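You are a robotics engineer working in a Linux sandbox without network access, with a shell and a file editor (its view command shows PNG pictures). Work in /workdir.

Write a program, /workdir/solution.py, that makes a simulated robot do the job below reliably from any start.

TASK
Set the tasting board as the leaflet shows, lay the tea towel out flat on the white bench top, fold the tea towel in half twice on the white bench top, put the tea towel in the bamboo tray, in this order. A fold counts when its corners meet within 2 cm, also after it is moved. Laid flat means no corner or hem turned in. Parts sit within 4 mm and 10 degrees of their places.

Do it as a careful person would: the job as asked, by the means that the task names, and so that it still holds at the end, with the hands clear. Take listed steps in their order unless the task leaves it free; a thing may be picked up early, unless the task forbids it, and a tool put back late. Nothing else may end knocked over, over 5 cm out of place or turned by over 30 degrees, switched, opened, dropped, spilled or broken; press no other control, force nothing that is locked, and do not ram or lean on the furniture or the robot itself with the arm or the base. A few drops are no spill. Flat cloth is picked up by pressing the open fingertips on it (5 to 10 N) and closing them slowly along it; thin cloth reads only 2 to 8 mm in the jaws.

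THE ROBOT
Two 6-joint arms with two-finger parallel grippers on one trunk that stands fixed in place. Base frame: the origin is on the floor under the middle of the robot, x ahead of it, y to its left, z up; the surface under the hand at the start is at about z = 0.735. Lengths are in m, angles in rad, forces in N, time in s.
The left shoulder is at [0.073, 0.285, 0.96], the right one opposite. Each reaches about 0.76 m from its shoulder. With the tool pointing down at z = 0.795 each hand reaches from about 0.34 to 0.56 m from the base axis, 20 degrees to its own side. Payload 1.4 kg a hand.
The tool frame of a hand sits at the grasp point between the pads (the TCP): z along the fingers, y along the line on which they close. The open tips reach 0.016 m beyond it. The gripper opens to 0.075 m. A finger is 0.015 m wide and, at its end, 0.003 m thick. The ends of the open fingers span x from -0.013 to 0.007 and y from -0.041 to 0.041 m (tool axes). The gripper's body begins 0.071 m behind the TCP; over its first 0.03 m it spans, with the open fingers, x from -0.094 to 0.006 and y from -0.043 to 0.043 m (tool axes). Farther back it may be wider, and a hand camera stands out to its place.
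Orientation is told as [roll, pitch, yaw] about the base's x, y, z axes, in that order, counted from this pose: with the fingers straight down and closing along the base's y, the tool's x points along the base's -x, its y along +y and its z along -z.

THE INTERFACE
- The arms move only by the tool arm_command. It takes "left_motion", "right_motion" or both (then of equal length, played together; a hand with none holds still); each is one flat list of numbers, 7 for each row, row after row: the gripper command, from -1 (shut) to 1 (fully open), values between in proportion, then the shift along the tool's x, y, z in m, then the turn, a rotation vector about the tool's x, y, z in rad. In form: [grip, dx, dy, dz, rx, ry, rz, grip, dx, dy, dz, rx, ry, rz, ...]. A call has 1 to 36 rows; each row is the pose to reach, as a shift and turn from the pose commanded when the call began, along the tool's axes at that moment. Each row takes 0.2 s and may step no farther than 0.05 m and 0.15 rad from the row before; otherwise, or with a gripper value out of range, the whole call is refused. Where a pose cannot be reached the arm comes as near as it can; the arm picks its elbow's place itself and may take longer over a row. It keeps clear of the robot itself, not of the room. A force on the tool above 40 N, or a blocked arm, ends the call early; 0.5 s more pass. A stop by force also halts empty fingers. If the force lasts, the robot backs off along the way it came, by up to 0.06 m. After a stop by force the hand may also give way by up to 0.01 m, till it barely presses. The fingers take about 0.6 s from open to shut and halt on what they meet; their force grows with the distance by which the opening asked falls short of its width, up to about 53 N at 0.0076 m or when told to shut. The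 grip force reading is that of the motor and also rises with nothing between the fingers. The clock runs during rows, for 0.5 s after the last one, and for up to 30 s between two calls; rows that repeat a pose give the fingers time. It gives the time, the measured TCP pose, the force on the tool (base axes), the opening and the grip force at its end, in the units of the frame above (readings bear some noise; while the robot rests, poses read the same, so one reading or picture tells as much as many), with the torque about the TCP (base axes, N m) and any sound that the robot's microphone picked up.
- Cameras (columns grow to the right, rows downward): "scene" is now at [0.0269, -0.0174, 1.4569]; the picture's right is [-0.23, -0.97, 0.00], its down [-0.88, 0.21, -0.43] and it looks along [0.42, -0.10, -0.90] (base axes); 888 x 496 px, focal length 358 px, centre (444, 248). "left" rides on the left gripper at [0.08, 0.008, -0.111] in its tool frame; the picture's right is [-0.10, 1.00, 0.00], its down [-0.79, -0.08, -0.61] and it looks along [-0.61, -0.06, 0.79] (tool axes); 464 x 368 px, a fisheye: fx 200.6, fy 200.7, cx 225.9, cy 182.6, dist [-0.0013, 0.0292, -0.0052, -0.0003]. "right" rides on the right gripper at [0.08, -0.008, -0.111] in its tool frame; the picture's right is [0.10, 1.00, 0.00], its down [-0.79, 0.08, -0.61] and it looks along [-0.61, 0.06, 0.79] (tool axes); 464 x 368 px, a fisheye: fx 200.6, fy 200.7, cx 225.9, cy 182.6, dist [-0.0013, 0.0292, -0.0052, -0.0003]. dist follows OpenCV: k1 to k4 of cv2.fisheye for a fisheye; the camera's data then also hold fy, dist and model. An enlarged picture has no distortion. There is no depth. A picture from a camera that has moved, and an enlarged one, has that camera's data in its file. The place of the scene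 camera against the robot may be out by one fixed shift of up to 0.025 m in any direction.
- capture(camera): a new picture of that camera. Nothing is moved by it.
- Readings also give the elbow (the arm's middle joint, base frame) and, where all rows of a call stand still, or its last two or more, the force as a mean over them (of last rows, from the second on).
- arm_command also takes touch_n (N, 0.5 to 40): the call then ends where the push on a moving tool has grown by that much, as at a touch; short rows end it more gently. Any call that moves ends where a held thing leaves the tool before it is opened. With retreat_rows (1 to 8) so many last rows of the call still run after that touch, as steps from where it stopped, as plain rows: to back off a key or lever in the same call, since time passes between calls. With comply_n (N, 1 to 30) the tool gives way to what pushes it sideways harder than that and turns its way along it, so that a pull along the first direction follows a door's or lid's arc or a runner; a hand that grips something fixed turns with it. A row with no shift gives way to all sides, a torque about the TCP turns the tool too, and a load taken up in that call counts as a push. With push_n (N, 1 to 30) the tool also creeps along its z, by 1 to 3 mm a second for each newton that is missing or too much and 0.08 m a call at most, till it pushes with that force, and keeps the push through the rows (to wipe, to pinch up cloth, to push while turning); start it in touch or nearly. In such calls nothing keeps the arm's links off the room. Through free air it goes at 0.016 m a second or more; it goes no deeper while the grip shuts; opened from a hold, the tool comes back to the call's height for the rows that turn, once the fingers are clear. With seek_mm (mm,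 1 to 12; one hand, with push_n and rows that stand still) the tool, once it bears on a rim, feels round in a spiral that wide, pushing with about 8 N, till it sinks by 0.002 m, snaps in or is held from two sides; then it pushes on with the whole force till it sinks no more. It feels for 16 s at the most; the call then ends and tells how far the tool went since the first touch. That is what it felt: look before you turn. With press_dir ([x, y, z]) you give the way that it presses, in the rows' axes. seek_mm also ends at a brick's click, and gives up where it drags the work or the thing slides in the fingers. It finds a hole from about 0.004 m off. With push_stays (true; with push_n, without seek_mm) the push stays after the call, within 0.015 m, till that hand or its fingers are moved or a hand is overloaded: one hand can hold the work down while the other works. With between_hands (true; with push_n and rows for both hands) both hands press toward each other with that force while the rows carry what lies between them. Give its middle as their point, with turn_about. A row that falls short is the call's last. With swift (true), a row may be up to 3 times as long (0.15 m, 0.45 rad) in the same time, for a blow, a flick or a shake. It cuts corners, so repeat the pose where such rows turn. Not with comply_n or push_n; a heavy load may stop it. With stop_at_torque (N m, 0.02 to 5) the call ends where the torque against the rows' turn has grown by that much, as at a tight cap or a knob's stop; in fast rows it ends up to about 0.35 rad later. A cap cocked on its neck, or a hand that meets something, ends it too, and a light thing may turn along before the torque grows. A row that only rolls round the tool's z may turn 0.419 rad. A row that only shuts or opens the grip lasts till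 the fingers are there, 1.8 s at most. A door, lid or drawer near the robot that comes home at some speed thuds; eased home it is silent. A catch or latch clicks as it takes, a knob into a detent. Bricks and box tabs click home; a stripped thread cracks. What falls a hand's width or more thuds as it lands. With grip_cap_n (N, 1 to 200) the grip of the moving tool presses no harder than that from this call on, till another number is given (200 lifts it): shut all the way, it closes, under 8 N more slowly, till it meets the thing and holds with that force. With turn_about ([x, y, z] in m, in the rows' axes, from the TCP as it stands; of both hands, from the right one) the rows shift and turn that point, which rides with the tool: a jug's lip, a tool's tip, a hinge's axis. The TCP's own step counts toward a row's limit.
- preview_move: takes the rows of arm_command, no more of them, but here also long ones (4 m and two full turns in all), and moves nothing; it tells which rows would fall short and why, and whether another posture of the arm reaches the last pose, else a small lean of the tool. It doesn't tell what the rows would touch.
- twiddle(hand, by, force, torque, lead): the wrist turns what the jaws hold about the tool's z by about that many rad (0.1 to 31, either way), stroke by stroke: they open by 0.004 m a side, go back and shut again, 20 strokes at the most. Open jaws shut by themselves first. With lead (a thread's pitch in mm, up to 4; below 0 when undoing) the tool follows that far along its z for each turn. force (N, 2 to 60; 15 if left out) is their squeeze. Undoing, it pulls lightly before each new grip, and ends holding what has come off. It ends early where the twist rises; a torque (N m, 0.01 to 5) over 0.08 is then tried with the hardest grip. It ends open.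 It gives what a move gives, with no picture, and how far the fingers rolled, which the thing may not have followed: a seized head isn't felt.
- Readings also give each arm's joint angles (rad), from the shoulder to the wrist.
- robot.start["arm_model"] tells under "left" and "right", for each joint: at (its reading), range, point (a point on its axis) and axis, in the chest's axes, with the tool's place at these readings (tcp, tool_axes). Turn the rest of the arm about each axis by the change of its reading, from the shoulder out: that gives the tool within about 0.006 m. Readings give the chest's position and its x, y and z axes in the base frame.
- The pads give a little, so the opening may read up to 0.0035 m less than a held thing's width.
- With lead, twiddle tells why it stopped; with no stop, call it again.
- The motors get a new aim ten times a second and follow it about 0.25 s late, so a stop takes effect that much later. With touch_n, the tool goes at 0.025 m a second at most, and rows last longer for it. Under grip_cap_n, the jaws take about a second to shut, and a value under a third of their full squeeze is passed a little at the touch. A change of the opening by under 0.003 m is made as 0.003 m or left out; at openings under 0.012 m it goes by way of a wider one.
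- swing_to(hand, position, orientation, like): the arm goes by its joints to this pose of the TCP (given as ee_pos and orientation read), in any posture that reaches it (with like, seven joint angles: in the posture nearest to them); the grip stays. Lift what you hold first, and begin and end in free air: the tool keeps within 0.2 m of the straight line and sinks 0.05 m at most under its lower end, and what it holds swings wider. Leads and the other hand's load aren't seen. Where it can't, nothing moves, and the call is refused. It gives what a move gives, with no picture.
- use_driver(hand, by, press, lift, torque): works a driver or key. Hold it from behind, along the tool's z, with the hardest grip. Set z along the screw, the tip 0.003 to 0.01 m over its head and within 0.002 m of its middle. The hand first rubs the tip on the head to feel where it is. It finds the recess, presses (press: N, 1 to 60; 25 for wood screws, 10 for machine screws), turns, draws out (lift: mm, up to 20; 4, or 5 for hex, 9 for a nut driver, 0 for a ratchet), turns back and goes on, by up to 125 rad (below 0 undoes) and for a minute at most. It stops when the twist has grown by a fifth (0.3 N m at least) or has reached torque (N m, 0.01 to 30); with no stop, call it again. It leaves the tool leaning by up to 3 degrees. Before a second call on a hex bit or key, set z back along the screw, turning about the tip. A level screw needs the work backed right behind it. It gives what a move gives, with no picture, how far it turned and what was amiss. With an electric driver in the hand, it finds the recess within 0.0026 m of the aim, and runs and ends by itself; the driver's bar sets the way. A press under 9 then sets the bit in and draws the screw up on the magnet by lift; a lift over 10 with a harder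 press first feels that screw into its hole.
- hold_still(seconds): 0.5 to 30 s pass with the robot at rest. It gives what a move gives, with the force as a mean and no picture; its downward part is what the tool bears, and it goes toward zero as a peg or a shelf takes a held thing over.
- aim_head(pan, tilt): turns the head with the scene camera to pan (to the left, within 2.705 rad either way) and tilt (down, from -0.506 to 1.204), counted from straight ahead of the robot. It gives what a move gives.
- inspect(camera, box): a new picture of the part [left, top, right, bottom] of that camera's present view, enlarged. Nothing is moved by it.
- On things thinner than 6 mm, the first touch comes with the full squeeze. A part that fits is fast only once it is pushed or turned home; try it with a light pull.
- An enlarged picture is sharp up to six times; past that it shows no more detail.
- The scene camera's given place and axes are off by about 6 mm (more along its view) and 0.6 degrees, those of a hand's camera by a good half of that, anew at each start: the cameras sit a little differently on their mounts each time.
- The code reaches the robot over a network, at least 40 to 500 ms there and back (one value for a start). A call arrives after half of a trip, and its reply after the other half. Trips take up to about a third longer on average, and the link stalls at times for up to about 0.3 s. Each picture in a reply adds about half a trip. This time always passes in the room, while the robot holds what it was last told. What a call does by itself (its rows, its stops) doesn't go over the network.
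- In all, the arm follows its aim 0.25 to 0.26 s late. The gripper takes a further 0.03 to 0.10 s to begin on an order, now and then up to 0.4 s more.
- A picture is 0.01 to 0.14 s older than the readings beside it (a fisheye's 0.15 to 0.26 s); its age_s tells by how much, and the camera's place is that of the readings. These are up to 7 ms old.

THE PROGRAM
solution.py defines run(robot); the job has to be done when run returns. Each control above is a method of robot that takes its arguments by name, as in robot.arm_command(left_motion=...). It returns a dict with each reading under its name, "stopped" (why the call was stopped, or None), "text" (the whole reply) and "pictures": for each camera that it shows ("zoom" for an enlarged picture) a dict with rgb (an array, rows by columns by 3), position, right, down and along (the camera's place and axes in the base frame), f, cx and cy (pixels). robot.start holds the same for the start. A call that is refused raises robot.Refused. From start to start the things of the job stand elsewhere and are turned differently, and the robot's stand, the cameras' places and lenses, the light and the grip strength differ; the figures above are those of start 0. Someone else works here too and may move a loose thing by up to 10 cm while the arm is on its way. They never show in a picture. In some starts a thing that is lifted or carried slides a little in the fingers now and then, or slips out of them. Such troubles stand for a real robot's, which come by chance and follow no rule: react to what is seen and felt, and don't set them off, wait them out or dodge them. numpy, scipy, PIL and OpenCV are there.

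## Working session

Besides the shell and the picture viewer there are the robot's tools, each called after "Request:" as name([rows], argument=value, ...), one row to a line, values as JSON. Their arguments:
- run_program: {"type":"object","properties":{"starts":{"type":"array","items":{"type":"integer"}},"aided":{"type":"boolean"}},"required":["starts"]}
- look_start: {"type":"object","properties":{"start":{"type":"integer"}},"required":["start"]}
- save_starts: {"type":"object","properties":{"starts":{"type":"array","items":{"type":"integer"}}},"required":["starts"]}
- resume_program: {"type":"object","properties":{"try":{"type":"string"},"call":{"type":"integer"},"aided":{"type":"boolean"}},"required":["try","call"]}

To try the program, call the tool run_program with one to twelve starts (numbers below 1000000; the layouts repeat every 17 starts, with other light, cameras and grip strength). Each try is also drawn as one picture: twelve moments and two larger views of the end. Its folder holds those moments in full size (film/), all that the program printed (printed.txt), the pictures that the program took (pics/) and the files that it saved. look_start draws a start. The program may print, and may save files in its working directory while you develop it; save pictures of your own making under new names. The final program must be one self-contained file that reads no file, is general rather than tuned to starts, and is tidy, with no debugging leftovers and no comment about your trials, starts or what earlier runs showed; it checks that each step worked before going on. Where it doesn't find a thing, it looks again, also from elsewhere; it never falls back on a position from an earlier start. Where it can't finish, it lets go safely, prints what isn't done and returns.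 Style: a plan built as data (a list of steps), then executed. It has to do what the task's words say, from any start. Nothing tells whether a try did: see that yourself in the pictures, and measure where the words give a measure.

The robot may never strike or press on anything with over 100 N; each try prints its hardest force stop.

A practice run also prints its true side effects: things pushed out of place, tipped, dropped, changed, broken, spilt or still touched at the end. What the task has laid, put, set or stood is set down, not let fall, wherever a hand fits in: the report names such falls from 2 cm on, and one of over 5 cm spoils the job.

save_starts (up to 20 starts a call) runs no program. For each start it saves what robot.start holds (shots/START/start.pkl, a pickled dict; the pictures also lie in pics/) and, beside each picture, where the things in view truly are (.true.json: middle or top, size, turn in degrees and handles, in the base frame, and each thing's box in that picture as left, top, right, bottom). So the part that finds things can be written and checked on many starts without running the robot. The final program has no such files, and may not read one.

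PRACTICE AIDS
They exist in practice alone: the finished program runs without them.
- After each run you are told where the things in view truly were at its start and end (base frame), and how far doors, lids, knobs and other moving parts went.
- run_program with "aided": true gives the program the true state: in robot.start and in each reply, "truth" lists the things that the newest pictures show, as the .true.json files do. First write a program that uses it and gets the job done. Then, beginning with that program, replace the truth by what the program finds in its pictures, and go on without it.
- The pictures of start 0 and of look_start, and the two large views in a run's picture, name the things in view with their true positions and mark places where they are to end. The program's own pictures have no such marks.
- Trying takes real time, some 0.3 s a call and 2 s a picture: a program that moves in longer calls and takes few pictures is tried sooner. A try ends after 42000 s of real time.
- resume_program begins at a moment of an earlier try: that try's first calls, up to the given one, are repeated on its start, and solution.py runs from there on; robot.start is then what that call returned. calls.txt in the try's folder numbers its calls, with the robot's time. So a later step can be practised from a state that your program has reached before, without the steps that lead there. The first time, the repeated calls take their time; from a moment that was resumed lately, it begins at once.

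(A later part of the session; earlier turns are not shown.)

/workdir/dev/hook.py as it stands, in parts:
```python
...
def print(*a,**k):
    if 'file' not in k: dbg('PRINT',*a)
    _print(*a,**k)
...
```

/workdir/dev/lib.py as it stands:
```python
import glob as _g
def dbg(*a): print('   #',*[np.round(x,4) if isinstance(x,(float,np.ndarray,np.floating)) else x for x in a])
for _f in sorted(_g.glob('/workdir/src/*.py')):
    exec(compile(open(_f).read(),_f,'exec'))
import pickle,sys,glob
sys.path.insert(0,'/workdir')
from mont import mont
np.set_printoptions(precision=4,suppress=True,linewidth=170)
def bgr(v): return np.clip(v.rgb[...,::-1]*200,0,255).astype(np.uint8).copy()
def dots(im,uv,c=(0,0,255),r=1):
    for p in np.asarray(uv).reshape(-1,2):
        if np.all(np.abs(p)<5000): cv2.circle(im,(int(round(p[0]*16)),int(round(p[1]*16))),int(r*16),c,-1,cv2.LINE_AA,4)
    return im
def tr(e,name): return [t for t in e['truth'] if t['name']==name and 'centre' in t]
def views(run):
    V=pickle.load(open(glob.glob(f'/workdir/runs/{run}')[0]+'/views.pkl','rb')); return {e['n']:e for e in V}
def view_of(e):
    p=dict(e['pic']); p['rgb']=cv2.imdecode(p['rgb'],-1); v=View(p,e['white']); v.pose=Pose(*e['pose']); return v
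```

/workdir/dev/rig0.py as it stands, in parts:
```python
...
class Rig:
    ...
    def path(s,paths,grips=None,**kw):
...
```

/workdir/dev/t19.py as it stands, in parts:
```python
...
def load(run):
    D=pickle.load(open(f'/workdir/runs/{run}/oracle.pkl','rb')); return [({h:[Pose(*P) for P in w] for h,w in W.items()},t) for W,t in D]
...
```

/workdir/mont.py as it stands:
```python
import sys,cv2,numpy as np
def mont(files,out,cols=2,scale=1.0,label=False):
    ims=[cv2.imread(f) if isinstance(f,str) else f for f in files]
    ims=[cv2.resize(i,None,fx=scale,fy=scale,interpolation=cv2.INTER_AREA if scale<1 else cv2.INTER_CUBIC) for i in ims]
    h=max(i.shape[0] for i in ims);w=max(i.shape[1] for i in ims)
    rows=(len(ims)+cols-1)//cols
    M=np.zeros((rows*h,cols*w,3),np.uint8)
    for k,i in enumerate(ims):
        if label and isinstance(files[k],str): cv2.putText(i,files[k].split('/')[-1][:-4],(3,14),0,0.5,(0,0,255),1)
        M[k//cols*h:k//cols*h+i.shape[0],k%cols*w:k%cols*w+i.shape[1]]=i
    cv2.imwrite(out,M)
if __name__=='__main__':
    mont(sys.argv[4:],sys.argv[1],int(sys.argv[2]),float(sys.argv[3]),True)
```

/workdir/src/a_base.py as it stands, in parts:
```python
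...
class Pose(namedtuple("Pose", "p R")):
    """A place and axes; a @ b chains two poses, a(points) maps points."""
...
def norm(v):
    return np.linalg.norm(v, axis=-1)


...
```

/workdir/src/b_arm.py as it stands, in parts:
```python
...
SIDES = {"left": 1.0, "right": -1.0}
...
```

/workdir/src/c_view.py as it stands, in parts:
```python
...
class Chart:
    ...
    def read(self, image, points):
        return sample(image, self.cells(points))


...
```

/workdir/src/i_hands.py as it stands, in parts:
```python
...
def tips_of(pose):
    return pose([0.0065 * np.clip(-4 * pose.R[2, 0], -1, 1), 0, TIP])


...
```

Request:
run_program(starts=[171,172,173,174,175,176,177,180,181,183,184,185], aided=true)

```text
start 171: the program ran to its end; ended at 968 s after 735 calls; force stops 0; side effects: none; picture: runs/016_start171/film.png
truly, at the start (base frame, m): tasting board middle [0.475, -0.365, 0.743], turned -85.0 degrees; clay teapot middle [0.29, -0.153, 0.759], turned 73.0 degrees; teapot lid middle [0.228, -0.459, 0.748], turned -110.0 degrees; tasting cup middle [0.267, -0.269, 0.752], turned -103.0 degrees; tasting cup middle [0.339, -0.586, 0.752], turned 37.0 degrees; tasting cup middle [0.316, -0.412, 0.752], turned 160.0 degrees; tea towel middle [0.433, -0.137, 0.75], its own corners [[0.47, -0.029, 0.736], [0.407, -0.106, 0.736], [0.47, -0.221, 0.736], [0.481, -0.086, 0.736]], 33% lying open; white bench top top [0.52, -0.11, 0.735], turned -90.0 degrees; bamboo tray top [0.36, 0.225, 0.739], turned -90.0 degrees; bamboo tray middle [0.36, 0.225, 0.746], turned -90.0 degrees; leaflet middle [0.714, -0.387, 0.868], turned -91.0 degrees
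truly, at the end (base frame, m): tasting board middle [0.475, -0.364, 0.743], turned -85.0 degrees; clay teapot middle [0.511, -0.363, 0.769], turned -88.0 degrees; teapot lid middle [0.512, -0.361, 0.799], turned -35.0 degrees; tasting cup middle [0.435, -0.368, 0.762], turned 102.0 degrees; tasting cup middle [0.442, -0.434, 0.762], turned 52.0 degrees; tasting cup middle [0.429, -0.302, 0.762], turned -155.0 degrees; tea towel middle [0.405, -0.115, 0.739], its own corners [[0.484, 0.027, 0.736], [0.247, -0.139, 0.736], [0.257, -0.155, 0.736], [0.488, -0.008, 0.747]], 51% lying open; white bench top top [0.52, -0.11, 0.735], turned -90.0 degrees; bamboo tray top [0.36, 0.227, 0.739], turned -90.0 degrees; bamboo tray middle [0.36, 0.227, 0.746], turned -90.0 degrees; leaflet middle [0.714, -0.387, 0.868], turned -91.0 degrees
put the teapot in its place: stopped in row 5 (right hand): the held thing left the tool; the commanded pose is now the measured one
lay the towel out flat: left hand out of reach, approached as far as the arm can: row 2 (row 2: the arm would meet the other arm; short by 0.011 m and 0.017 rad)
lay the towel out flat: the fingers don't hold the towel
lay the towel out flat: left hand out of reach, approached as far as the arm can: row 5 (row 5: the arm would meet the other arm; short by 0.005 m and 0.0 rad)
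lay the towel out flat: the fingers don't hold the towel
lay the towel out flat: the fingers don't hold the towel
spread True 0.93 [253 255 277 288 353 402]
fold_once True 0.51 [ 10  37 276 277 288 290]
fold the towel in half again: the fingers don't hold the towel
fold the towel in half again: the fingers don't hold the towel
fold_again False 0.51 [ 19  37 274 275 289 291]
real 2722 clock 967.4 calls 717

start 172: the program ran to its end; ended at 145 s after 142 calls; force stops 0; side effects: none; picture: runs/016_start172/film.png
truly, at the start (base frame, m): tasting board middle [0.577, -0.36, 0.743], turned -93.0 degrees; clay teapot middle [0.409, -0.286, 0.759], turned -109.0 degrees; teapot lid middle [0.44, -0.147, 0.748], turned -139.0 degrees; tasting cup middle [0.323, -0.537, 0.752], turned 159.0 degrees; tasting cup middle [0.362, -0.068, 0.752], turned 98.0 degrees; tasting cup middle [0.331, -0.423, 0.752], turned 111.0 degrees; tea towel middle [0.494, 0.007, 0.749], its own corners [[0.49, 0.129, 0.736], [0.442, 0.027, 0.736], [0.551, -0.079, 0.736], [0.539, 0.075, 0.736]], 31% lying open; white bench top top [0.62, -0.01, 0.735], turned -90.0 degrees; bamboo tray top [0.46, 0.325, 0.739], turned -90.0 degrees; bamboo tray middle [0.46, 0.325, 0.746], turned -90.0 degrees; dosing cup middle [0.47, -0.85, 0.754], turned -90.0 degrees; dosing cup middle [0.54, -0.86, 0.754], turned -90.0 degrees
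truly, at the end (base frame, m): tasting board middle [0.688, -0.404, 0.743], turned -91.0 degrees; clay teapot middle [0.403, -0.325, 0.759], turned -105.0 degrees; teapot lid middle [0.44, -0.147, 0.748], turned -139.0 degrees; tasting cup middle [0.323, -0.537, 0.752], turned 159.0 degrees; tasting cup middle [0.362, -0.068, 0.752], turned 98.0 degrees; tasting cup middle [0.331, -0.423, 0.752], turned 111.0 degrees; tea towel middle [0.494, 0.007, 0.749], its own corners [[0.49, 0.129, 0.736], [0.442, 0.027, 0.736], [0.551, -0.079, 0.736], [0.539, 0.075, 0.736]], 31% lying open; white bench top top [0.62, -0.01, 0.735], turned -90.0 degrees; bamboo tray top [0.46, 0.325, 0.739], turned -90.0 degrees
put the teapot in its place: the hand's camera doesn't show the teapot clearly
put the teapot in its place: no hand can move the teapot
put the teapot in its place: no hand can move the teapot
put the teapot in its place: no hand can move the teapot
put the teapot in its place: no hand can move the teapot
put the teapot in its place: no hand can move the teapot
real 232 clock 81.2 calls 142

start 173: the program ran to its end; ended at 937 s after 697 calls; force stops 0; side effects: none; picture: runs/016_start173/film.png
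truly, at the start (base frame, m): tasting board middle [0.556, -0.256, 0.743], turned -97.0 degrees; clay teapot middle [0.399, -0.103, 0.759], turned -90.0 degrees; teapot lid middle [0.383, -0.39, 0.748], turned -79.0 degrees; tasting cup middle [0.397, -0.281, 0.752], turned -70.0 degrees; tasting cup middle [0.313, -0.231, 0.752], turned -104.0 degrees; tasting cup middle [0.338, -0.504, 0.752], turned 117.0 degrees; tea towel middle [0.555, 0.071, 0.749], its own corners [[0.573, 0.199, 0.736], [0.509, 0.095, 0.736], [0.577, -0.025, 0.736], [0.617, 0.094, 0.736]], 35% lying open; white bench top top [0.62, 0.04, 0.735], turned -90.0 degrees; bamboo tray top [0.46, 0.375, 0.739], turned -90.0 degrees; bamboo tray middle [0.46, 0.375, 0.746], turned -90.0 degrees
truly, at the end (base frame, m): tasting board middle [0.556, -0.256, 0.743], turned -97.0 degrees; clay teapot middle [0.593, -0.262, 0.769], turned -97.0 degrees; teapot lid middle [0.592, -0.261, 0.799], turned -56.0 degrees; tasting cup middle [0.525, -0.186, 0.762], turned -56.0 degrees; tasting cup middle [0.517, -0.252, 0.762], turned -21.0 degrees; tasting cup middle [0.509, -0.318, 0.762], turned 111.0 degrees; tea towel middle [0.412, 0.047, 0.738], its own corners [[0.557, 0.181, 0.736], [0.275, 0.196, 0.737], [0.344, -0.078, 0.736], [0.526, -0.09, 0.746]], 86% lying open; white bench top top [0.62, 0.04, 0.735], turned -90.0 degrees; bamboo tray top [0.46, 0.375, 0.739], turned -90.0 degrees; bamboo tray middle [0.46, 0.375, 0.746], turned -90.0 degrees; leaflet middle [0.802, -0.309, 0.868], turned -94.0 degrees
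lay the towel out flat: the fingers don't hold the towel
lay the towel out flat: the fingers don't hold the towel
lay the towel out flat: the fingers don't hold the towel
lay the towel out flat: the fingers don't hold the towel
spread True 0.88 [183 274 282 290 337 384]
fold the towel in half: the fingers don't hold the towel
fold the towel in half: the fingers don't hold the towel
fold_once False 0.86 [183 273 282 283 335 381]
real 2497 clock 936.6 calls 669

start 174: the program ran to its end; ended at 748 s after 661 calls; force stops 1, the hardest at 44 N; side effects: none; picture: runs/016_start174/film.png
truly, at the start (base frame, m): tasting board middle [0.51, -0.305, 0.743], turned -103.0 degrees; clay teapot middle [0.367, -0.268, 0.759], turned -95.0 degrees; teapot lid middle [0.352, -0.449, 0.748], turned -165.0 degrees; tasting cup middle [0.278, -0.165, 0.752], turned 171.0 degrees; tasting cup middle [0.276, -0.255, 0.752], turned -40.0 degrees; tasting cup middle [0.267, -0.462, 0.752], turned -27.0 degrees; tea towel middle [0.461, -0.006, 0.75], its own corners [[0.495, 0.115, 0.736], [0.422, 0.025, 0.736], [0.474, -0.104, 0.736], [0.529, 0.009, 0.736]], 31% lying open; white bench top top [0.57, -0.01, 0.735], turned -90.0 degrees; bamboo tray top [0.41, 0.325, 0.739], turned -90.0 degrees; bamboo tray middle [0.41, 0.325, 0.746], turned -90.0 degrees
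truly, at the end (base frame, m): tasting board middle [0.51, -0.305, 0.743], turned -103.0 degrees; clay teapot middle [0.545, -0.315, 0.769], turned -103.0 degrees; teapot lid middle [0.545, -0.313, 0.799], turned 132.0 degrees; tasting cup middle [0.471, -0.297, 0.762], turned -122.0 degrees; tasting cup middle [0.487, -0.231, 0.762], turned -42.0 degrees; tasting cup middle [0.458, -0.362, 0.762], turned -39.0 degrees; tea towel middle [0.349, -0.041, 0.742], its own corners [[0.402, 0.108, 0.739], [0.348, -0.136, 0.75], [0.472, -0.144, 0.751], [0.339, -0.112, 0.746]], 39% lying open; white bench top top [0.57, -0.01, 0.735], turned -90.0 degrees; bamboo tray top [0.41, 0.325, 0.739], turned -90.0 degrees; bamboo tray middle [0.41, 0.325, 0.746], turned -90.0 degrees; leaflet middle [0.782, -0.308, 0.868], turned -96.0 degrees
lay the towel out flat: the fingers don't hold the towel
lay the towel out flat: stopped in row 3 (left hand): the held thing left the tool; the commanded pose is now the measured one
lay the towel out flat: the fingers don't hold the towel
lay the towel out flat: the fingers don't hold the towel
lay the towel out flat: right hand out of reach, approached as far as the arm can: row 2 (row 2: the arm would meet the other arm; short by 0.004 m and 0.017 rad)
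lay the towel out flat: stopped in row 8 (right hand): the force on the tool passed its limit at 44 N (the readings are from after the stop); the commanded pose is now the measured one
spread True 0.4 [ 20 143 145 231 250 254]
fold the towel in half: stopped in row 9 (left hand): the arm was blocked (arm near the other arm); the commanded pose is now the measured one
fold the towel in half: the fingers don't hold the towel
fold_once False 0.39 [ 26 124 137 229 250 262]
real 1974 clock 747.8 calls 649

start 175: the program ran to its end; ended at 984 s after 695 calls; force stops 0; side effects: none; picture: runs/016_start175/film.png
truly, at the start (base frame, m): tasting board middle [0.454, -0.219, 0.743], turned -92.0 degrees; clay teapot middle [0.318, -0.077, 0.759], turned 92.0 degrees; teapot lid middle [0.326, -0.301, 0.748], turned -109.0 degrees; tasting cup middle [0.21, -0.14, 0.752], turned -38.0 degrees; tasting cup middle [0.381, -0.417, 0.752], turned 83.0 degrees; tasting cup middle [0.228, -0.303, 0.752], turned -11.0 degrees; tea towel middle [0.467, 0.081, 0.751], its own corners [[0.465, 0.196, 0.736], [0.42, 0.104, 0.736], [0.512, -0.022, 0.736], [0.537, 0.136, 0.736]], 30% lying open; white bench top top [0.52, 0.09, 0.735], turned -90.0 degrees; bamboo tray top [0.36, 0.425, 0.739], turned -90.0 degrees; bamboo tray middle [0.36, 0.425, 0.746], turned -90.0 degrees; leaflet middle [0.699, -0.237, 0.868], turned -90.0 degrees
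truly, at the end (base frame, m): tasting board middle [0.454, -0.219, 0.743], turned -92.0 degrees; clay teapot middle [0.49, -0.22, 0.769], turned -91.0 degrees; teapot lid middle [0.491, -0.219, 0.799], turned -101.0 degrees; tasting cup middle [0.416, -0.152, 0.762], turned -61.0 degrees; tasting cup middle [0.415, -0.217, 0.762], turned -148.0 degrees; tasting cup middle [0.412, -0.283, 0.762], turned -103.0 degrees; tea towel middle [0.406, 0.085, 0.738], its own corners [[0.565, 0.195, 0.737], [0.301, 0.259, 0.736], [0.319, -0.021, 0.736], [0.5, -0.075, 0.736]], 85% lying open; white bench top top [0.52, 0.09, 0.735], turned -90.0 degrees; bamboo tray top [0.36, 0.425, 0.739], turned -90.0 degrees; bamboo tray middle [0.36, 0.425, 0.746], turned -90.0 degrees; leaflet middle [0.699, -0.237, 0.868], turned -90.0 degrees
put the cup 1 in its place: the hand's camera doesn't show the cup clearly
lay the towel out flat: the fingers don't hold the towel
lay the towel out flat: the fingers don't hold the towel
lay the towel out flat: the fingers don't hold the towel
lay the towel out flat: the fingers don't hold the towel
lay the towel out flat: the fingers don't hold the towel
spread True 0.87 [182 273 281 290 331 386]
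fold the towel in half: the fingers don't hold the towel
fold the towel in half: the fingers don't hold the towel
fold_once False 0.85 [189 272 278 281 327 389]
real 2201 clock 983.8 calls 682

start 176: the program ran to its end; ended at 751 s after 689 calls; force stops 1, the hardest at 51 N; side effects: none; picture: runs/016_start176/film.png
truly, at the start (base frame, m): tasting board middle [0.563, -0.323, 0.743], turned -97.0 degrees; clay teapot middle [0.423, -0.266, 0.759], turned -94.0 degrees; teapot lid middle [0.359, -0.389, 0.748], turned -101.0 degrees; tasting cup middle [0.399, -0.083, 0.752], turned -21.0 degrees; tasting cup middle [0.474, -0.497, 0.752], turned 151.0 degrees; tasting cup middle [0.323, -0.502, 0.752], turned -160.0 degrees; tea towel middle [0.54, -0.087, 0.751], its own corners [[0.554, 0.031, 0.736], [0.495, -0.063, 0.736], [0.579, -0.19, 0.736], [0.593, -0.04, 0.736]], 31% lying open; white bench top top [0.62, -0.06, 0.735], turned -90.0 degrees; bamboo tray top [0.46, 0.275, 0.739], turned -90.0 degrees; bamboo tray middle [0.46, 0.275, 0.746], turned -90.0 degrees
truly, at the end (base frame, m): tasting board middle [0.563, -0.323, 0.743], turned -97.0 degrees; clay teapot middle [0.599, -0.329, 0.769], turned -98.0 degrees; teapot lid middle [0.601, -0.328, 0.799], turned -88.0 degrees; tasting cup middle [0.53, -0.252, 0.762], turned 3.0 degrees; tasting cup middle [0.525, -0.318, 0.762], turned -76.0 degrees; tasting cup middle [0.516, -0.384, 0.762], turned -167.0 degrees; tea towel middle [0.347, -0.045, 0.731], its own corners [[0.498, 0.093, 0.737], [0.262, 0.094, 0.683], [0.259, -0.146, 0.694], [0.442, -0.166, 0.762]], 79% lying open; white bench top top [0.62, -0.06, 0.735], turned -90.0 degrees; bamboo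 tray top [0.46, 0.275, 0.739], turned -90.0 degrees; bamboo tray middle [0.46, 0.275, 0.746], turned -90.0 degrees
lay the towel out flat: right hand out of reach, approached as far as the arm can: row 2 (row 2: the arm would meet the other arm; short by 0.006 m and 0.0 rad)
lay the towel out flat: left hand out of reach, approached as far as the arm can: row 1 (row 1: the arm would meet the other arm; short by 0.032 m and 0.017 rad)
lay the towel out flat: the fingers don't hold the towel
lay the towel out flat: stopped in row 7 (right hand): the force on the tool passed its limit at 51 N (the readings are from after the stop); the commanded pose is now the measured one
lay the towel out flat: the fingers don't hold the towel
lay the towel out flat: the fingers don't hold the towel
lay the towel out flat: the fingers don't hold the towel
spread True 0.82 [219 241 253 265 339 350]
fold the towel in half: the fingers don't hold the towel
fold the towel in half: the fingers don't hold the towel
fold_once False 0.79 [196 240 242 266 326 341]
real 1760 clock 750.5 calls 659

start 177: the program ran to its end; ended at 654 s after 512 calls; force stops 0; side effects: none; picture: runs/016_start177/film.png
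truly, at the start (base frame, m): tasting board middle [0.464, -0.47, 0.743], turned -76.0 degrees; clay teapot middle [0.354, -0.272, 0.759], turned -110.0 degrees; teapot lid middle [0.306, -0.45, 0.748], turned 131.0 degrees; tasting cup middle [0.225, -0.311, 0.752], turned 73.0 degrees; tasting cup middle [0.226, -0.413, 0.752], turned -117.0 degrees; tasting cup middle [0.227, -0.514, 0.752], turned -15.0 degrees; tea towel middle [0.388, -0.131, 0.75], its own corners [[0.363, -0.009, 0.736], [0.356, -0.121, 0.736], [0.439, -0.196, 0.736], [0.44, -0.088, 0.736]], 33% lying open; white bench top top [0.52, -0.06, 0.735], turned -90.0 degrees; bamboo tray top [0.36, 0.275, 0.739], turned -90.0 degrees; bamboo tray middle [0.36, 0.275, 0.746], turned -90.0 degrees; dosing cup middle [0.37, -0.9, 0.754], turned -90.0 degrees; dosing cup middle [0.44, -0.91, 0.754], turned -90.0 degrees; dosing cup middle [0.365, -0.97, 0.754], turned -90.0 degrees
truly, at the end (base frame, m): tasting board middle [0.464, -0.47, 0.743], turned -76.0 degrees; clay teapot middle [0.498, -0.462, 0.769], turned -75.0 degrees; teapot lid middle [0.5, -0.461, 0.799], turned 86.0 degrees; tasting cup middle [0.441, -0.544, 0.762], turned -14.0 degrees; tasting cup middle [0.408, -0.415, 0.762], turned -173.0 degrees; tasting cup middle [0.425, -0.479, 0.762], turned -92.0 degrees; tea towel middle [0.385, -0.103, 0.744], its own corners [[0.33, 0.047, 0.736], [0.354, -0.09, 0.736], [0.414, -0.223, 0.736], [0.463, -0.063, 0.736]], 45% lying open; white bench top top [0.52, -0.06, 0.735], turned -90.0 degrees; bamboo tray top [0.36, 0.275, 0.739], turned -90.0 degrees; bamboo tray middle [0.36, 0.275, 0.746], turned -90.0 degrees; leaflet middle [0.735, -0.417, 0.868], turned -82.0 degrees
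lay the towel out flat: the fingers don't hold the towel
lay the towel out flat: the fingers don't hold the towel
lay the towel out flat: the fingers don't hold the towel
lay the towel out flat: the fingers don't hold the towel
lay the towel out flat: the fingers don't hold the towel
lay the towel out flat: right hand out of reach, approached as far as the arm can: row 1 (row 1: the arm would meet the other arm; short by 0.024 m and 0.035 rad)
lay the towel out flat: the fingers don't hold the towel
lay the towel out flat: stopped in row 3 (right hand): the held thing left the tool; the commanded pose is now the measured one
spread False 0.45 [112 139 146 167 173 283]
real 1416 clock 653.6 calls 498

start 180: the program ran to its end; ended at 940 s after 669 calls; force stops 0; side effects: none; picture: runs/016_start180/film.png
truly, at the start (base frame, m): tasting board middle [0.477, -0.236, 0.743], turned -99.0 degrees; clay teapot middle [0.327, -0.193, 0.759], turned -92.0 degrees; teapot lid middle [0.239, -0.316, 0.748], turned 21.0 degrees; tasting cup middle [0.242, -0.056, 0.752], turned 104.0 degrees; tasting cup middle [0.327, -0.492, 0.752], turned -169.0 degrees; tasting cup middle [0.228, -0.466, 0.752], turned 19.0 degrees; tea towel middle [0.439, 0.057, 0.751], its own corners [[0.431, 0.173, 0.736], [0.421, 0.066, 0.736], [0.491, -0.022, 0.736], [0.488, 0.104, 0.736]], 30% lying open; white bench top top [0.52, 0.04, 0.735], turned -90.0 degrees; bamboo tray top [0.36, 0.375, 0.739], turned -90.0 degrees; bamboo tray middle [0.36, 0.375, 0.746], turned -90.0 degrees
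truly, at the end (base frame, m): tasting board middle [0.477, -0.236, 0.743], turned -99.0 degrees; clay teapot middle [0.512, -0.245, 0.769], turned -99.0 degrees; teapot lid middle [0.513, -0.244, 0.799], turned 131.0 degrees; tasting cup middle [0.448, -0.164, 0.762], turned 74.0 degrees; tasting cup middle [0.438, -0.23, 0.762], turned -29.0 degrees; tasting cup middle [0.427, -0.295, 0.762], turned 27.0 degrees; tea towel middle [0.419, 0.009, 0.742], its own corners [[0.576, 0.128, 0.739], [0.314, 0.005, 0.742], [0.299, -0.148, 0.736], [0.366, 0.115, 0.749]], 53% lying open; white bench top top [0.52, 0.04, 0.735], turned -90.0 degrees; bamboo tray top [0.36, 0.375, 0.739], turned -90.0 degrees; bamboo tray middle [0.36, 0.375, 0.746], turned -90.0 degrees
lay the towel out flat: the fingers don't hold the towel
lay the towel out flat: right hand out of reach, approached as far as the arm can: row 8 (row 8: the arm would meet the other arm; short by 0.019 m and 0.017 rad)
lay the towel out flat: the fingers don't hold the towel
lay the towel out flat: the fingers don't hold the towel
lay the towel out flat: right hand out of reach, approached as far as the arm can: row 4 (row 4: the arm would meet the other arm; short by 0.015 m and 0.017 rad)
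lay the towel out flat: the fingers don't hold the towel
lay the towel out flat: the fingers don't hold the towel
spread True 0.4 [ 95  99 156 236 255 334]
fold_once True 0.53 [122 154 211 272 289 391]
fold the towel in half again: the towel's middle is out of reach
fold the towel in half again: the towel's middle is out of reach
fold_again False 0.53 [122 154 211 272 289 391]
real 2624 clock 935.3 calls 657

start 181: the program ran to its end; ended at 1231 s after 876 calls; force stops 0; side effects: none; picture: runs/016_start181/film.png
truly, at the start (base frame, m): tasting board middle [0.561, -0.282, 0.743], turned 75.0 degrees; clay teapot middle [0.396, -0.295, 0.759], turned -88.0 degrees; teapot lid middle [0.477, -0.469, 0.748], turned -117.0 degrees; tasting cup middle [0.311, -0.306, 0.752], turned 6.0 degrees; tasting cup middle [0.36, -0.142, 0.752], turned 50.0 degrees; tasting cup middle [0.314, -0.404, 0.752], turned 152.0 degrees; tea towel middle [0.496, 0.007, 0.751], its own corners [[0.495, 0.127, 0.736], [0.472, 0.019, 0.736], [0.547, -0.096, 0.736], [0.538, 0.072, 0.736]], 30% lying open; white bench top top [0.62, -0.01, 0.735], turned -90.0 degrees; bamboo tray top [0.46, 0.325, 0.739], turned -90.0 degrees; bamboo tray middle [0.46, 0.325, 0.746], turned -90.0 degrees
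truly, at the end (base frame, m): tasting board middle [0.561, -0.282, 0.743], turned 75.0 degrees; clay teapot middle [0.527, -0.271, 0.769], turned 75.0 degrees; teapot lid middle [0.527, -0.271, 0.799], turned -132.0 degrees; tasting cup middle [0.616, -0.229, 0.762], turned 124.0 degrees; tasting cup middle [0.6, -0.292, 0.762], turned 44.0 degrees; tasting cup middle [0.583, -0.358, 0.762], turned 177.0 degrees; tea towel middle [0.399, -0.003, 0.738], its own corners [[0.531, 0.103, 0.736], [0.418, -0.165, 0.736], [0.382, -0.16, 0.737], [0.505, 0.102, 0.739]], 55% lying open; white bench top top [0.62, -0.01, 0.735], turned -90.0 degrees; bamboo tray top [0.46, 0.325, 0.739], turned -90.0 degrees; bamboo tray middle [0.46, 0.325, 0.746], turned -90.0 degrees
put the teapot in its place: the hand's camera doesn't show the teapot clearly
put the cup 3 in its place: the hand's camera doesn't show the board or the tray clearly
lay the towel out flat: the fingers don't hold the towel
lay the towel out flat: the fingers don't hold the towel
lay the towel out flat: the fingers don't hold the towel
spread True 0.89 [224 228 282 286 355 371]
fold the towel in half: the fingers don't hold the towel
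fold_once True 0.54 [ 25  35 280 290 290 302]
fold the towel in half again: the fingers don't hold the towel
fold the towel in half again: the fingers don't hold the towel
fold_again False 0.55 [ 26  36 281 289 291 302]
real 2936 clock 1230.6 calls 864

start 183: the program ran to its end; ended at 1237 s after 764 calls; force stops 0; side effects: none; picture: runs/016_start183/film.png
truly, at the start (base frame, m): tasting board middle [0.572, -0.409, 0.743], turned -86.0 degrees; clay teapot middle [0.427, -0.34, 0.759], turned -73.0 degrees; teapot lid middle [0.442, -0.463, 0.748], turned -80.0 degrees; tasting cup middle [0.347, -0.443, 0.752], turned 82.0 degrees; tasting cup middle [0.413, -0.109, 0.752], turned 161.0 degrees; tasting cup middle [0.429, -0.556, 0.752], turned -171.0 degrees; tea towel middle [0.486, -0.088, 0.75], its own corners [[0.458, 0.033, 0.736], [0.443, -0.075, 0.736], [0.553, -0.178, 0.736], [0.517, -0.034, 0.736]], 31% lying open; white bench top top [0.62, -0.06, 0.735], turned -90.0 degrees; bamboo tray top [0.46, 0.275, 0.739], turned -90.0 degrees; bamboo tray middle [0.46, 0.275, 0.746], turned -90.0 degrees; dosing cup middle [0.47, -0.9, 0.754], turned -90.0 degrees
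truly, at the end (base frame, m): tasting board middle [0.571, -0.409, 0.743], turned -86.0 degrees; clay teapot middle [0.606, -0.408, 0.769], turned -90.0 degrees; teapot lid middle [0.607, -0.405, 0.799], turned -66.0 degrees; tasting cup middle [0.528, -0.345, 0.762], turned 134.0 degrees; tasting cup middle [0.535, -0.479, 0.762], turned 54.0 degrees; tasting cup middle [0.532, -0.412, 0.762], turned 93.0 degrees; tea towel middle [0.374, -0.032, 0.74], its own corners [[0.398, 0.103, 0.736], [0.426, 0.07, 0.736], [0.418, -0.188, 0.736], [0.395, -0.151, 0.738]], 47% lying open; white bench top top [0.62, -0.06, 0.735], turned -90.0 degrees; bamboo tray top [0.46, 0.275, 0.739], turned -90.0 degrees
put the teapot in its place: the teapot doesn't sit right
put the teapot in its place: the teapot isn't where it was
put the teapot in its place: the teapot isn't where it was
lay the towel out flat: the fingers don't hold the towel
lay the towel out flat: the fingers don't hold the towel
lay the towel out flat: the fingers don't hold the towel
lay the towel out flat: the fingers don't hold the towel
lay the towel out flat: the fingers don't hold the towel
lay the towel out flat: the fingers don't hold the towel
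spread True 0.95 [267 274 284 284 371 412]
fold the towel in half: the fingers don't hold the towel
fold_once True 0.47 [ 43  44 223 254 258 292]
fold the towel in half again: the towel's middle is out of reach
fold the towel in half again: the towel's middle is out of reach
fold_again False 0.47 [ 43  44 223 254 258 292]
real 2730 clock 1229.2 calls 752

start 184: the program ran to its end; ended at 1097 s after 767 calls; force stops 1, the hardest at 43 N; side effects: none; picture: runs/016_start184/film.png
truly, at the start (base frame, m): tasting board middle [0.514, -0.411, 0.743], turned -87.0 degrees; clay teapot middle [0.366, -0.133, 0.759], turned 106.0 degrees; teapot lid middle [0.382, -0.469, 0.748], turned -164.0 degrees; tasting cup middle [0.366, -0.242, 0.752], turned -98.0 degrees; tasting cup middle [0.279, -0.293, 0.752], turned 46.0 degrees; tasting cup middle [0.383, -0.358, 0.752], turned 170.0 degrees; tea towel middle [0.512, -0.002, 0.751], its own corners [[0.503, 0.116, 0.736], [0.467, 0.011, 0.736], [0.57, -0.088, 0.736], [0.57, 0.045, 0.736]], 29% lying open; white bench top top [0.57, -0.01, 0.735], turned -90.0 degrees; bamboo tray top [0.41, 0.325, 0.739], turned -90.0 degrees; bamboo tray middle [0.41, 0.325, 0.746], turned -90.0 degrees
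truly, at the end (base frame, m): tasting board middle [0.514, -0.411, 0.743], turned -87.0 degrees; clay teapot middle [0.55, -0.41, 0.769], turned -87.0 degrees; teapot lid middle [0.55, -0.407, 0.799], turned 59.0 degrees; tasting cup middle [0.476, -0.413, 0.762], turned 124.0 degrees; tasting cup middle [0.478, -0.481, 0.762], turned 8.0 degrees; tasting cup middle [0.47, -0.345, 0.762], turned 142.0 degrees; tea towel middle [0.42, -0.001, 0.737], its own corners [[0.262, 0.127, 0.736], [0.542, 0.154, 0.736], [0.585, -0.125, 0.736], [0.302, -0.156, 0.736]], 97% lying open; white bench top top [0.57, -0.01, 0.735], turned -90.0 degrees; bamboo tray top [0.41, 0.325, 0.739], turned -90.0 degrees; bamboo tray middle [0.41, 0.325, 0.746], turned -90.0 degrees; leaflet middle [0.769, -0.351, 0.868], turned -98.0 degrees
put the lid in its place: the lid doesn't go into its place
lay the towel out flat: right hand out of reach, approached as far as the arm can: row 3 (row 3: the arm would meet the other arm; short by 0.005 m and 0.0 rad)
lay the towel out flat: stopped in row 7 (right hand): the force on the tool passed its limit at 43 N (the readings are from after the stop); the commanded pose is now the measured one
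lay the towel out flat: the fingers don't hold the towel
lay the towel out flat: the fingers don't hold the towel
lay the towel out flat: the fingers don't hold the towel
spread True 0.98 [280 284 286 287 395 409]
fold the towel in half: the fingers don't hold the towel
fold the towel in half: the fingers don't hold the towel
fold_once False 0.97 [281 282 285 286 392 410]
real 2389 clock 1097.1 calls 749

start 185: the program ran to its end; ended at 944 s after 789 calls; force stops 0; side effects: none; picture: runs/016_start185/film.png
truly, at the start (base frame, m): tasting board middle [0.502, -0.309, 0.743], turned -81.0 degrees; clay teapot middle [0.351, -0.274, 0.759], turned -94.0 degrees; teapot lid middle [0.484, -0.516, 0.748], turned 110.0 degrees; tasting cup middle [0.357, -0.09, 0.752], turned 56.0 degrees; tasting cup middle [0.262, -0.293, 0.752], turned -41.0 degrees; tasting cup middle [0.343, -0.388, 0.752], turned -80.0 degrees; tea towel middle [0.411, 0.036, 0.751], its own corners [[0.429, 0.148, 0.737], [0.376, 0.063, 0.736], [0.457, -0.059, 0.736], [0.489, 0.076, 0.742]], 25% lying open; white bench top top [0.57, -0.01, 0.735], turned -90.0 degrees; bamboo tray top [0.41, 0.325, 0.739], turned -90.0 degrees; bamboo tray middle [0.41, 0.325, 0.746], turned -90.0 degrees; dosing cup middle [0.42, -0.85, 0.754], turned -90.0 degrees; dosing cup middle [0.49, -0.86, 0.754], turned -90.0 degrees; dosing cup middle [0.415, -0.92, 0.754], turned -90.0 degrees
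truly, at the end (base frame, m): tasting board middle [0.502, -0.309, 0.743], turned -81.0 degrees; clay teapot middle [0.538, -0.304, 0.769], turned -80.0 degrees; teapot lid middle [0.54, -0.302, 0.799], turned 159.0 degrees; tasting cup middle [0.463, -0.314, 0.762], turned 168.0 degrees; tasting cup middle [0.453, -0.248, 0.762], turned -32.0 degrees; tea towel middle [0.45, 0.009, 0.743], its own corners [[0.513, -0.101, 0.737], [0.517, -0.105, 0.739], [0.312, 0.062, 0.736], [0.305, 0.046, 0.736]], 42% lying open; white bench top top [0.57, -0.01, 0.735], turned -90.0 degrees; bamboo tray top [0.41, 0.331, 0.739], turned -92.0 degrees; bamboo tray middle [0.41, 0.331, 0.746], turned -92.0 degrees; leaflet middle [0.754, -0.287, 0.868], turned -89.0 degrees
lay the towel out flat: stopped in row 7 (left hand): the held thing left the tool; the commanded pose is now the measured one
lay the towel out flat: stopped in row 6 (left hand): the held thing left the tool; the commanded pose is now the measured one
lay the towel out flat: the fingers don't hold the towel
lay the towel out flat: the fingers don't hold the towel
spread True 0.69 [ 85 164 201 202 249 285]
fold the towel in half: the fingers don't hold the towel
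fold_once True 0.45 [  6  13 272 272 284 284]
fold the towel in half again: the fingers don't hold the towel
fold the towel in half again: the fingers don't hold the towel
fold_again False 0.42 [  6  17 255 259 260 264]
real 2684 clock 944.2 calls 768
```

```bash
cd /workdir/dev; awk '/STEP lay/{on=1} on' ../runs/016_start184/dbg.txt | cut -c1-260 | grep -v "pic\|survey" | tail -75
```

```text
 615  863.5 ROUND 1 {'angle': 0, 'opening': 0.036, 'press': 4, 'back': 0.008, 'stroke': 0.008, 'forward': 0.5, 'height': 0.004}
 615  863.5 pair 0.1566 0.5429 0.1951 ('right', [0.597, -0.132], 0.08, np.float64(0.87)) ('left', [0.59, 0.082], -0.1, np.float64(0.86))
 619  878.1 cloth seen right [ 2.324 -1.847  5.28 ] [-0.132  0.008  0.319] 0.7349
 621  879.9 cloth seen left [ 0.376 -1.464  2.193] [-0.093 -0.005  0.582] 0.9455
 624  884.2 cloth seen right [ 4.856  1.848 -0.005] [-0.095  0.028  0.878] 0.6176
 624  884.2 pressed right 5.519 [-11.984  -3.08    0.193] [-3.3, -1.1, 7.5]
 626  886.1 cloth seen left [ 0.04   0.852 -0.028] [ 0.042  0.022 -0.475] 0.7273
 626  886.1 pressed left 1.3345 [-5.41  -1.005  0.025] [-4.5, 1.8, 9.5]
 629  891.1 cloth seen right [ 0.97  -1.555 -0.1  ] [-0.068  0.05   0.39 ] 0.6711
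 629  891.1 pressed right -0.3927 [ 3.652  3.244 -0.194] [-2.1, -1.0, 8.7]
 631  892.9 cloth seen left [-0.039  0.309 -0.059] [-0.018  0.025  0.001] 0.6957
 631  892.9 pressed left 0.2747 [ 0.721 -0.619  0.058] [-3.8, 0.9, 8.7]
 634  897.1 cloth seen right [ 2.031  2.309 -0.126] [-0.099  0.079  0.425] 0.6571
 634  897.1 pressed right 0.0944 [-6.924 -2.729  0.109] [-3.5, -1.4, 10.4]
 634  897.1 TRUE pressed 0.79 0.758 [[306, 107, 736], [592, 153, 740], [610, -137, 736], [395, -43, 737]] ('l', [591, 81, 736], 34.6) ('r', [589, -135, 736], 36.5)
 636  905.9 TRUE shut 0.76 0.761 [[311, 112, 736], [603, 124, 743], [612, -108, 736], [395, -41, 737]] ('l', [592, 72, 736], 1.9) ('r', [592, -124, 736], 2.3)
 637  907.3 TRUE lifted 0.76 0.765 [[309, 111, 736], [601, 129, 736], [608, -107, 736], [395, -41, 737]] ('l', [588, 72, 743], 1.9) ('r', [590, -123, 744], 2.3)
 639  912.1 stretch 0.2071 0.2011 0.0019 0.0023
 640  913.4 stretch 0.2271 0.2052 0.0019 0.0023
 640  913.4 TRUE hung 0.15 1.06 [[419, 146, 778], [445, 137, 1041], [448, -95, 1035], [408, -137, 803]] ('l', [431, 84, 1046], 1.9) ('r', [431, -121, 1049], 2.3)
 644  916.6 lay [1. 0. 0.] -0.4894 [[1.0, 0.6, 1.5, 2.2, 1.3, 1.4], [0.7, 1.0, 1.9, 2.7, 0.9, 1.0]]
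 647  925.9 TRUE laid 0.93 0.755 [[274, 156, 736], [560, 135, 736], [570, -102, 736], [285, -138, 736]] ('l', [550, 75, 744], 1.9) ('r', [551, -118, 743], 2.3)
 648  927.5 TRUE down 0.94 0.752 [[274, 156, 736], [562, 131, 737], [572, -100, 736], [287, -139, 736]] ('l', [544, 68, 736], 1.9) ('r', [550, -112, 739], 2.3)
 653  933.1 TRUE opened 0.94 0.758 [[278, 152, 736], [556, 130, 742], [584, -133, 736], [288, -142, 736]] ('l', [545, 63, 738], 36.1) ('r', [562, -133, 738], 36.1)
 662  945.6 TRUE look 0.97 0.748 [[278, 152, 736], [562, 141, 736], [581, -133, 736], [288, -142, 736]]
 662  945.6 flat? 0.0836 [0.293 0.288 0.288 0.288] [0.417 0.401] [0.003 0.001 0.005 0.023]
 662  945.6 ROUND 2 {'angle': 0.7853981633974483, 'opening': 0.028, 'press': 4, 'back': 0.0, 'stroke': 0.015, 'forward': 0.0, 'height': 0.004}
 662  945.6 pair 0.7782 0.7771 0.8335 ('left', [0.292, 0.118], 0.83, np.float64(0.82)) ('right', [0.297, -0.144], -0.74, np.float64(0.84))
 666  956.5 cloth seen left [-3.493 -3.744 -0.804] [-0.008  0.005  0.204] 1.0
 668  958.4 cloth seen right [-1.62  -9.779  1.19 ] [ 0.039  0.035 -0.711] 1.0
 671  962.4 cloth seen left [-2.515 -1.138 -0.029] [-0.003 -0.004  0.162] 1.0
 671  962.4 pressed left -3.7212 [-0.709  1.254  0.029] [0.4, 2.6, 14.4]
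 673  964.3 cloth seen right [-0.355  1.238 -0.012] [ 0.008  0.005 -0.104] 1.0
 673  964.3 pressed right -1.3688 [-3.449 -5.612  0.012] [-1.3, -0.5, 10.2]
 676  968.2 cloth seen right [-0.842  0.025  0.009] [ 0.005  0.01  -0.008] 1.0
 676  968.2 pressed right 0.1876 [-2.41   0.165 -0.009] [0.7, 0.2, 11.1]
 676  968.2 TRUE pressed 0.97 0.748 [[278, 152, 736], [562, 141, 736], [581, -133, 736], [287, -142, 735]] ('l', [291, 119, 736], 27.4) ('r', [295, -144, 736], 27.4)
 678  981.6 TRUE shut 0.95 0.747 [[291, 139, 736], [559, 142, 736], [571, -137, 736], [298, -129, 735]] ('l', [296, 113, 735], 0.0) ('r', [296, -141, 736], 2.3)
 679  983.0 PRINT lay the towel out flat: the fingers don't hold the towel
 681  985.8 TRUE opened 0.98 0.745 [[275, 143, 736], [559, 142, 736], [572, -138, 736], [285, -143, 736]] ('l', [291, 112, 751], 36.1) ('r', [294, -142, 757], 36.1)
 692  998.0 TRUE look 0.98 0.745 [[275, 143, 736], [559, 142, 736], [572, -138, 736], [285, -143, 736]]
 692  998.0 flat? 0.0846 [0.294 0.29  0.289 0.292] [0.413 0.412] [0.006 0.011 0.002 0.01 ]
 692  998.0 PRINT spread True 0.98 [280 284 286 287 395 409]
 692  998.0 STEP fold the towel in half
 695  998.0 TRUE look 0.98 0.745 [[275, 143, 736], [559, 142, 736], [572, -138, 736], [285, -143, 736]]
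 695  998.0 lay plan 0.4253 [ 0.47  -0.068  0.735] -15.0 [ 0.969 -0.249 -0.   ]
 699 1017.5 cloth seen right [-1.829  1.239 -0.06 ] [-0.129  0.071 -0.577] 0.9421
 701 1019.4 cloth seen left [8.134 2.511 2.556] [-0.372 -0.097 -0.743] 0.9215
 704 1023.1 cloth seen right [-1.932 -0.15  -1.196] [-0.231  0.072 -0.329] 0.913
 704 1023.1 pressed right -1.0452 [-2.892 -0.055  1.192] [3.9, 0.7, 10.7]
 706 1025.0 cloth seen left [ 0.76   2.106 -0.404] [-0.153  0.085  0.146] 0.8989
 706 1025.0 pressed left 0.3352 [-4.465 -2.627  0.391] [0.1, -1.0, 10.5]
 709 1029.0 cloth seen left [-0.76   0.37  -0.717] [-0.046  0.062  0.168] 0.8656
 709 1029.0 pressed left -0.0906 [1.379 0.986 0.819] [-0.4, -1.5, 9.7]
 709 1029.0 TRUE pressed 0.98 0.745 [[275, 143, 736], [557, 143, 736], [572, -138, 736], [285, -143, 736]] ('l', [415, 120, 737], 20.9) ('r', [414, -157, 737], 22.0)
 711 1034.0 TRUE shut 0.96 0.746 [[269, 136, 736], [549, 148, 736], [579, -132, 736], [296, -150, 736]] ('l', [418, 120, 736], 0.0) ('r', [413, -158, 737], 0.0)
 712 1035.4 PRINT fold the towel in half: the fingers don't hold the towel
 714 1038.2 TRUE opened 0.97 0.746 [[269, 135, 736], [549, 148, 736], [579, -132, 736], [295, -150, 736]] ('l', [415, 124, 755], 36.1) ('r', [411, -157, 754], 36.1)
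 723 1052.8 TRUE look 0.97 0.746 [[269, 135, 736], [549, 148, 736], [579, -132, 736], [295, -150, 736]]
 723 1052.8 lay plan 0.3783 [ 0.471 -0.064  0.735] -15.0 [ 0.981 -0.193 -0.   ]
 727 1068.0 cloth seen right [ 1.255  0.839 -0.73 ] [0.201 0.119 0.301] 0.9167
 729 1069.8 cloth seen left [-0.186 -3.486 -1.829] [-0.239 -0.176 -0.54 ] 0.8854
 732 1073.6 cloth seen right [-1.06  -3.069 -0.737] [-0.098  0.229 -0.423] 0.875
 732 1073.6 pressed right -0.3122 [-4.479  1.389  0.725] [-1.1, -0.5, 10.1]
 734 1075.5 cloth seen left [-0.177  2.74  -0.512] [-0.047 -0.046  0.08 ] 0.7865
 734 1075.5 pressed left -0.1704 [-4.575 -2.101  0.512] [0.8, -0.7, 10.5]
 737 1079.4 cloth seen right [ 0.585 -0.202 -0.458] [0.042 0.13  0.227] 0.8854
 737 1079.4 pressed right -0.7251 [-1.8   -1.29   0.453] [-0.3, -0.4, 9.3]
 739 1081.3 cloth seen left [ 0.286  0.937 -0.421] [-0.031  0.035  0.104] 0.7604
 739 1081.3 pressed left -0.4123 [-0.871  2.354  0.421] [0.9, -0.9, 10.0]
 739 1081.3 TRUE pressed 0.97 0.746 [[269, 135, 736], [549, 148, 736], [579, -131, 736], [294, -150, 736]] ('l', [405, 121, 736], 22.0) ('r', [423, -159, 736], 22.0)
 741 1085.7 TRUE shut 0.96 0.745 [[262, 127, 736], [542, 154, 736], [584, -126, 736], [304, -156, 736]] ('l', [408, 120, 736], 0.0) ('r', [421, -160, 737], 0.0)
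 742 1087.0 PRINT fold the towel in half: the fingers don't hold the towel
 744 1089.8 TRUE opened 0.97 0.745 [[262, 127, 736], [542, 154, 736], [585, -125, 736], [302, -156, 736]] ('l', [406, 122, 752], 36.1) ('r', [416, -162, 752], 36.1)
 749 1097.1 PRINT fold_once False 0.97 [281 282 285 286 392 410]
```

```bash
cd /workdir/dev; cat > pin.py <<'E'
from lib import *
import re
rows=[]
for d in sorted(glob.glob('/workdir/runs/016_start*')):
    if not os.path.exists(d+'/marks.pkl'): continue
    M=pickle.load(open(d+'/marks.pkl','rb')); L=open(d+'/dbg.txt').read().split('\n')
    step={}; cur=''; F={}
    for l in L:
        w=l.split()
        if len(w)<3 or not w[0].isdigit(): continue
        if w[2]=='STEP': cur='spread' if 'lay' in l else 'f2' if 'again' in l else 'f1' if 'fold' in l else 'x'
        if w[2]=='pressed': F[w[3]]=eval(l[l.rindex('['):])
        if w[2]=='TRUE' and w[3]=='pressed': step[int(w[0])]=(cur,dict(F))
    for i,m in enumerate(M):
        if m['tag']!='pressed' or i+1>=len(M) or M[i+1]['tag']!='shut': continue
        st,F=step[m['n']]; s=M[i+1]; nxt=[x for x in M[i+2:i+5] if x['tag'] in('lifted','hung','laid')]
        for h in SIDES:
            P=Pose(*m['tools'][h]); 
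            if P.p[2]>0.8: continue
            t=tips_of(P); y=P.R[:,1]; dC=norm(m['C'][:,:2]-t[:2]); k=np.argmin(dC)
            lean=np.degrees(np.arcsin(-P.R[2,0])); roll=np.degrees(np.arcsin(y[2]))
            S=Pose(*s['tools'][h]); mv=(tips_of(S)-t)
            out=np.sign(y[:2]@(m['C'][k,:2]-t[:2]))
            rows.append((st,d[-3:],m['n'],h[0],m['open'],m['w'][h]*1e3,lean,roll*out,F[h][2],dC[k]*1e3,mv@y*out*1e3,(s['C'][k]-m['C'][k])@y*out*1e3,s['w'][h]*1e3,[round(x['w'][h]*1e3,1) for x in nxt]))
pickle.dump(rows,open('pin.pkl','wb'))
for st in sys.argv[1:]:
  for r in sorted([r for r in rows if r[0]==st],key=lambda r:(r[12]>0.5,r[5])):
    print('%s %s %d %s open %.2f w %.0f lean %.0f roll %.1f F %.0f dC %.0f slid %.0f cornermv %.0f -> %.1f %s'%r)
E
python3 pin.py f1 f2
```

```text
Traceback (most recent call last):
  File "/workdir/dev/pin.py", line 5, in <module>
    if not os.path.exists(d+'/marks.pkl'): continue
           ^^
NameError: name 'os' is not defined. Did you forget to import 'os'?
```

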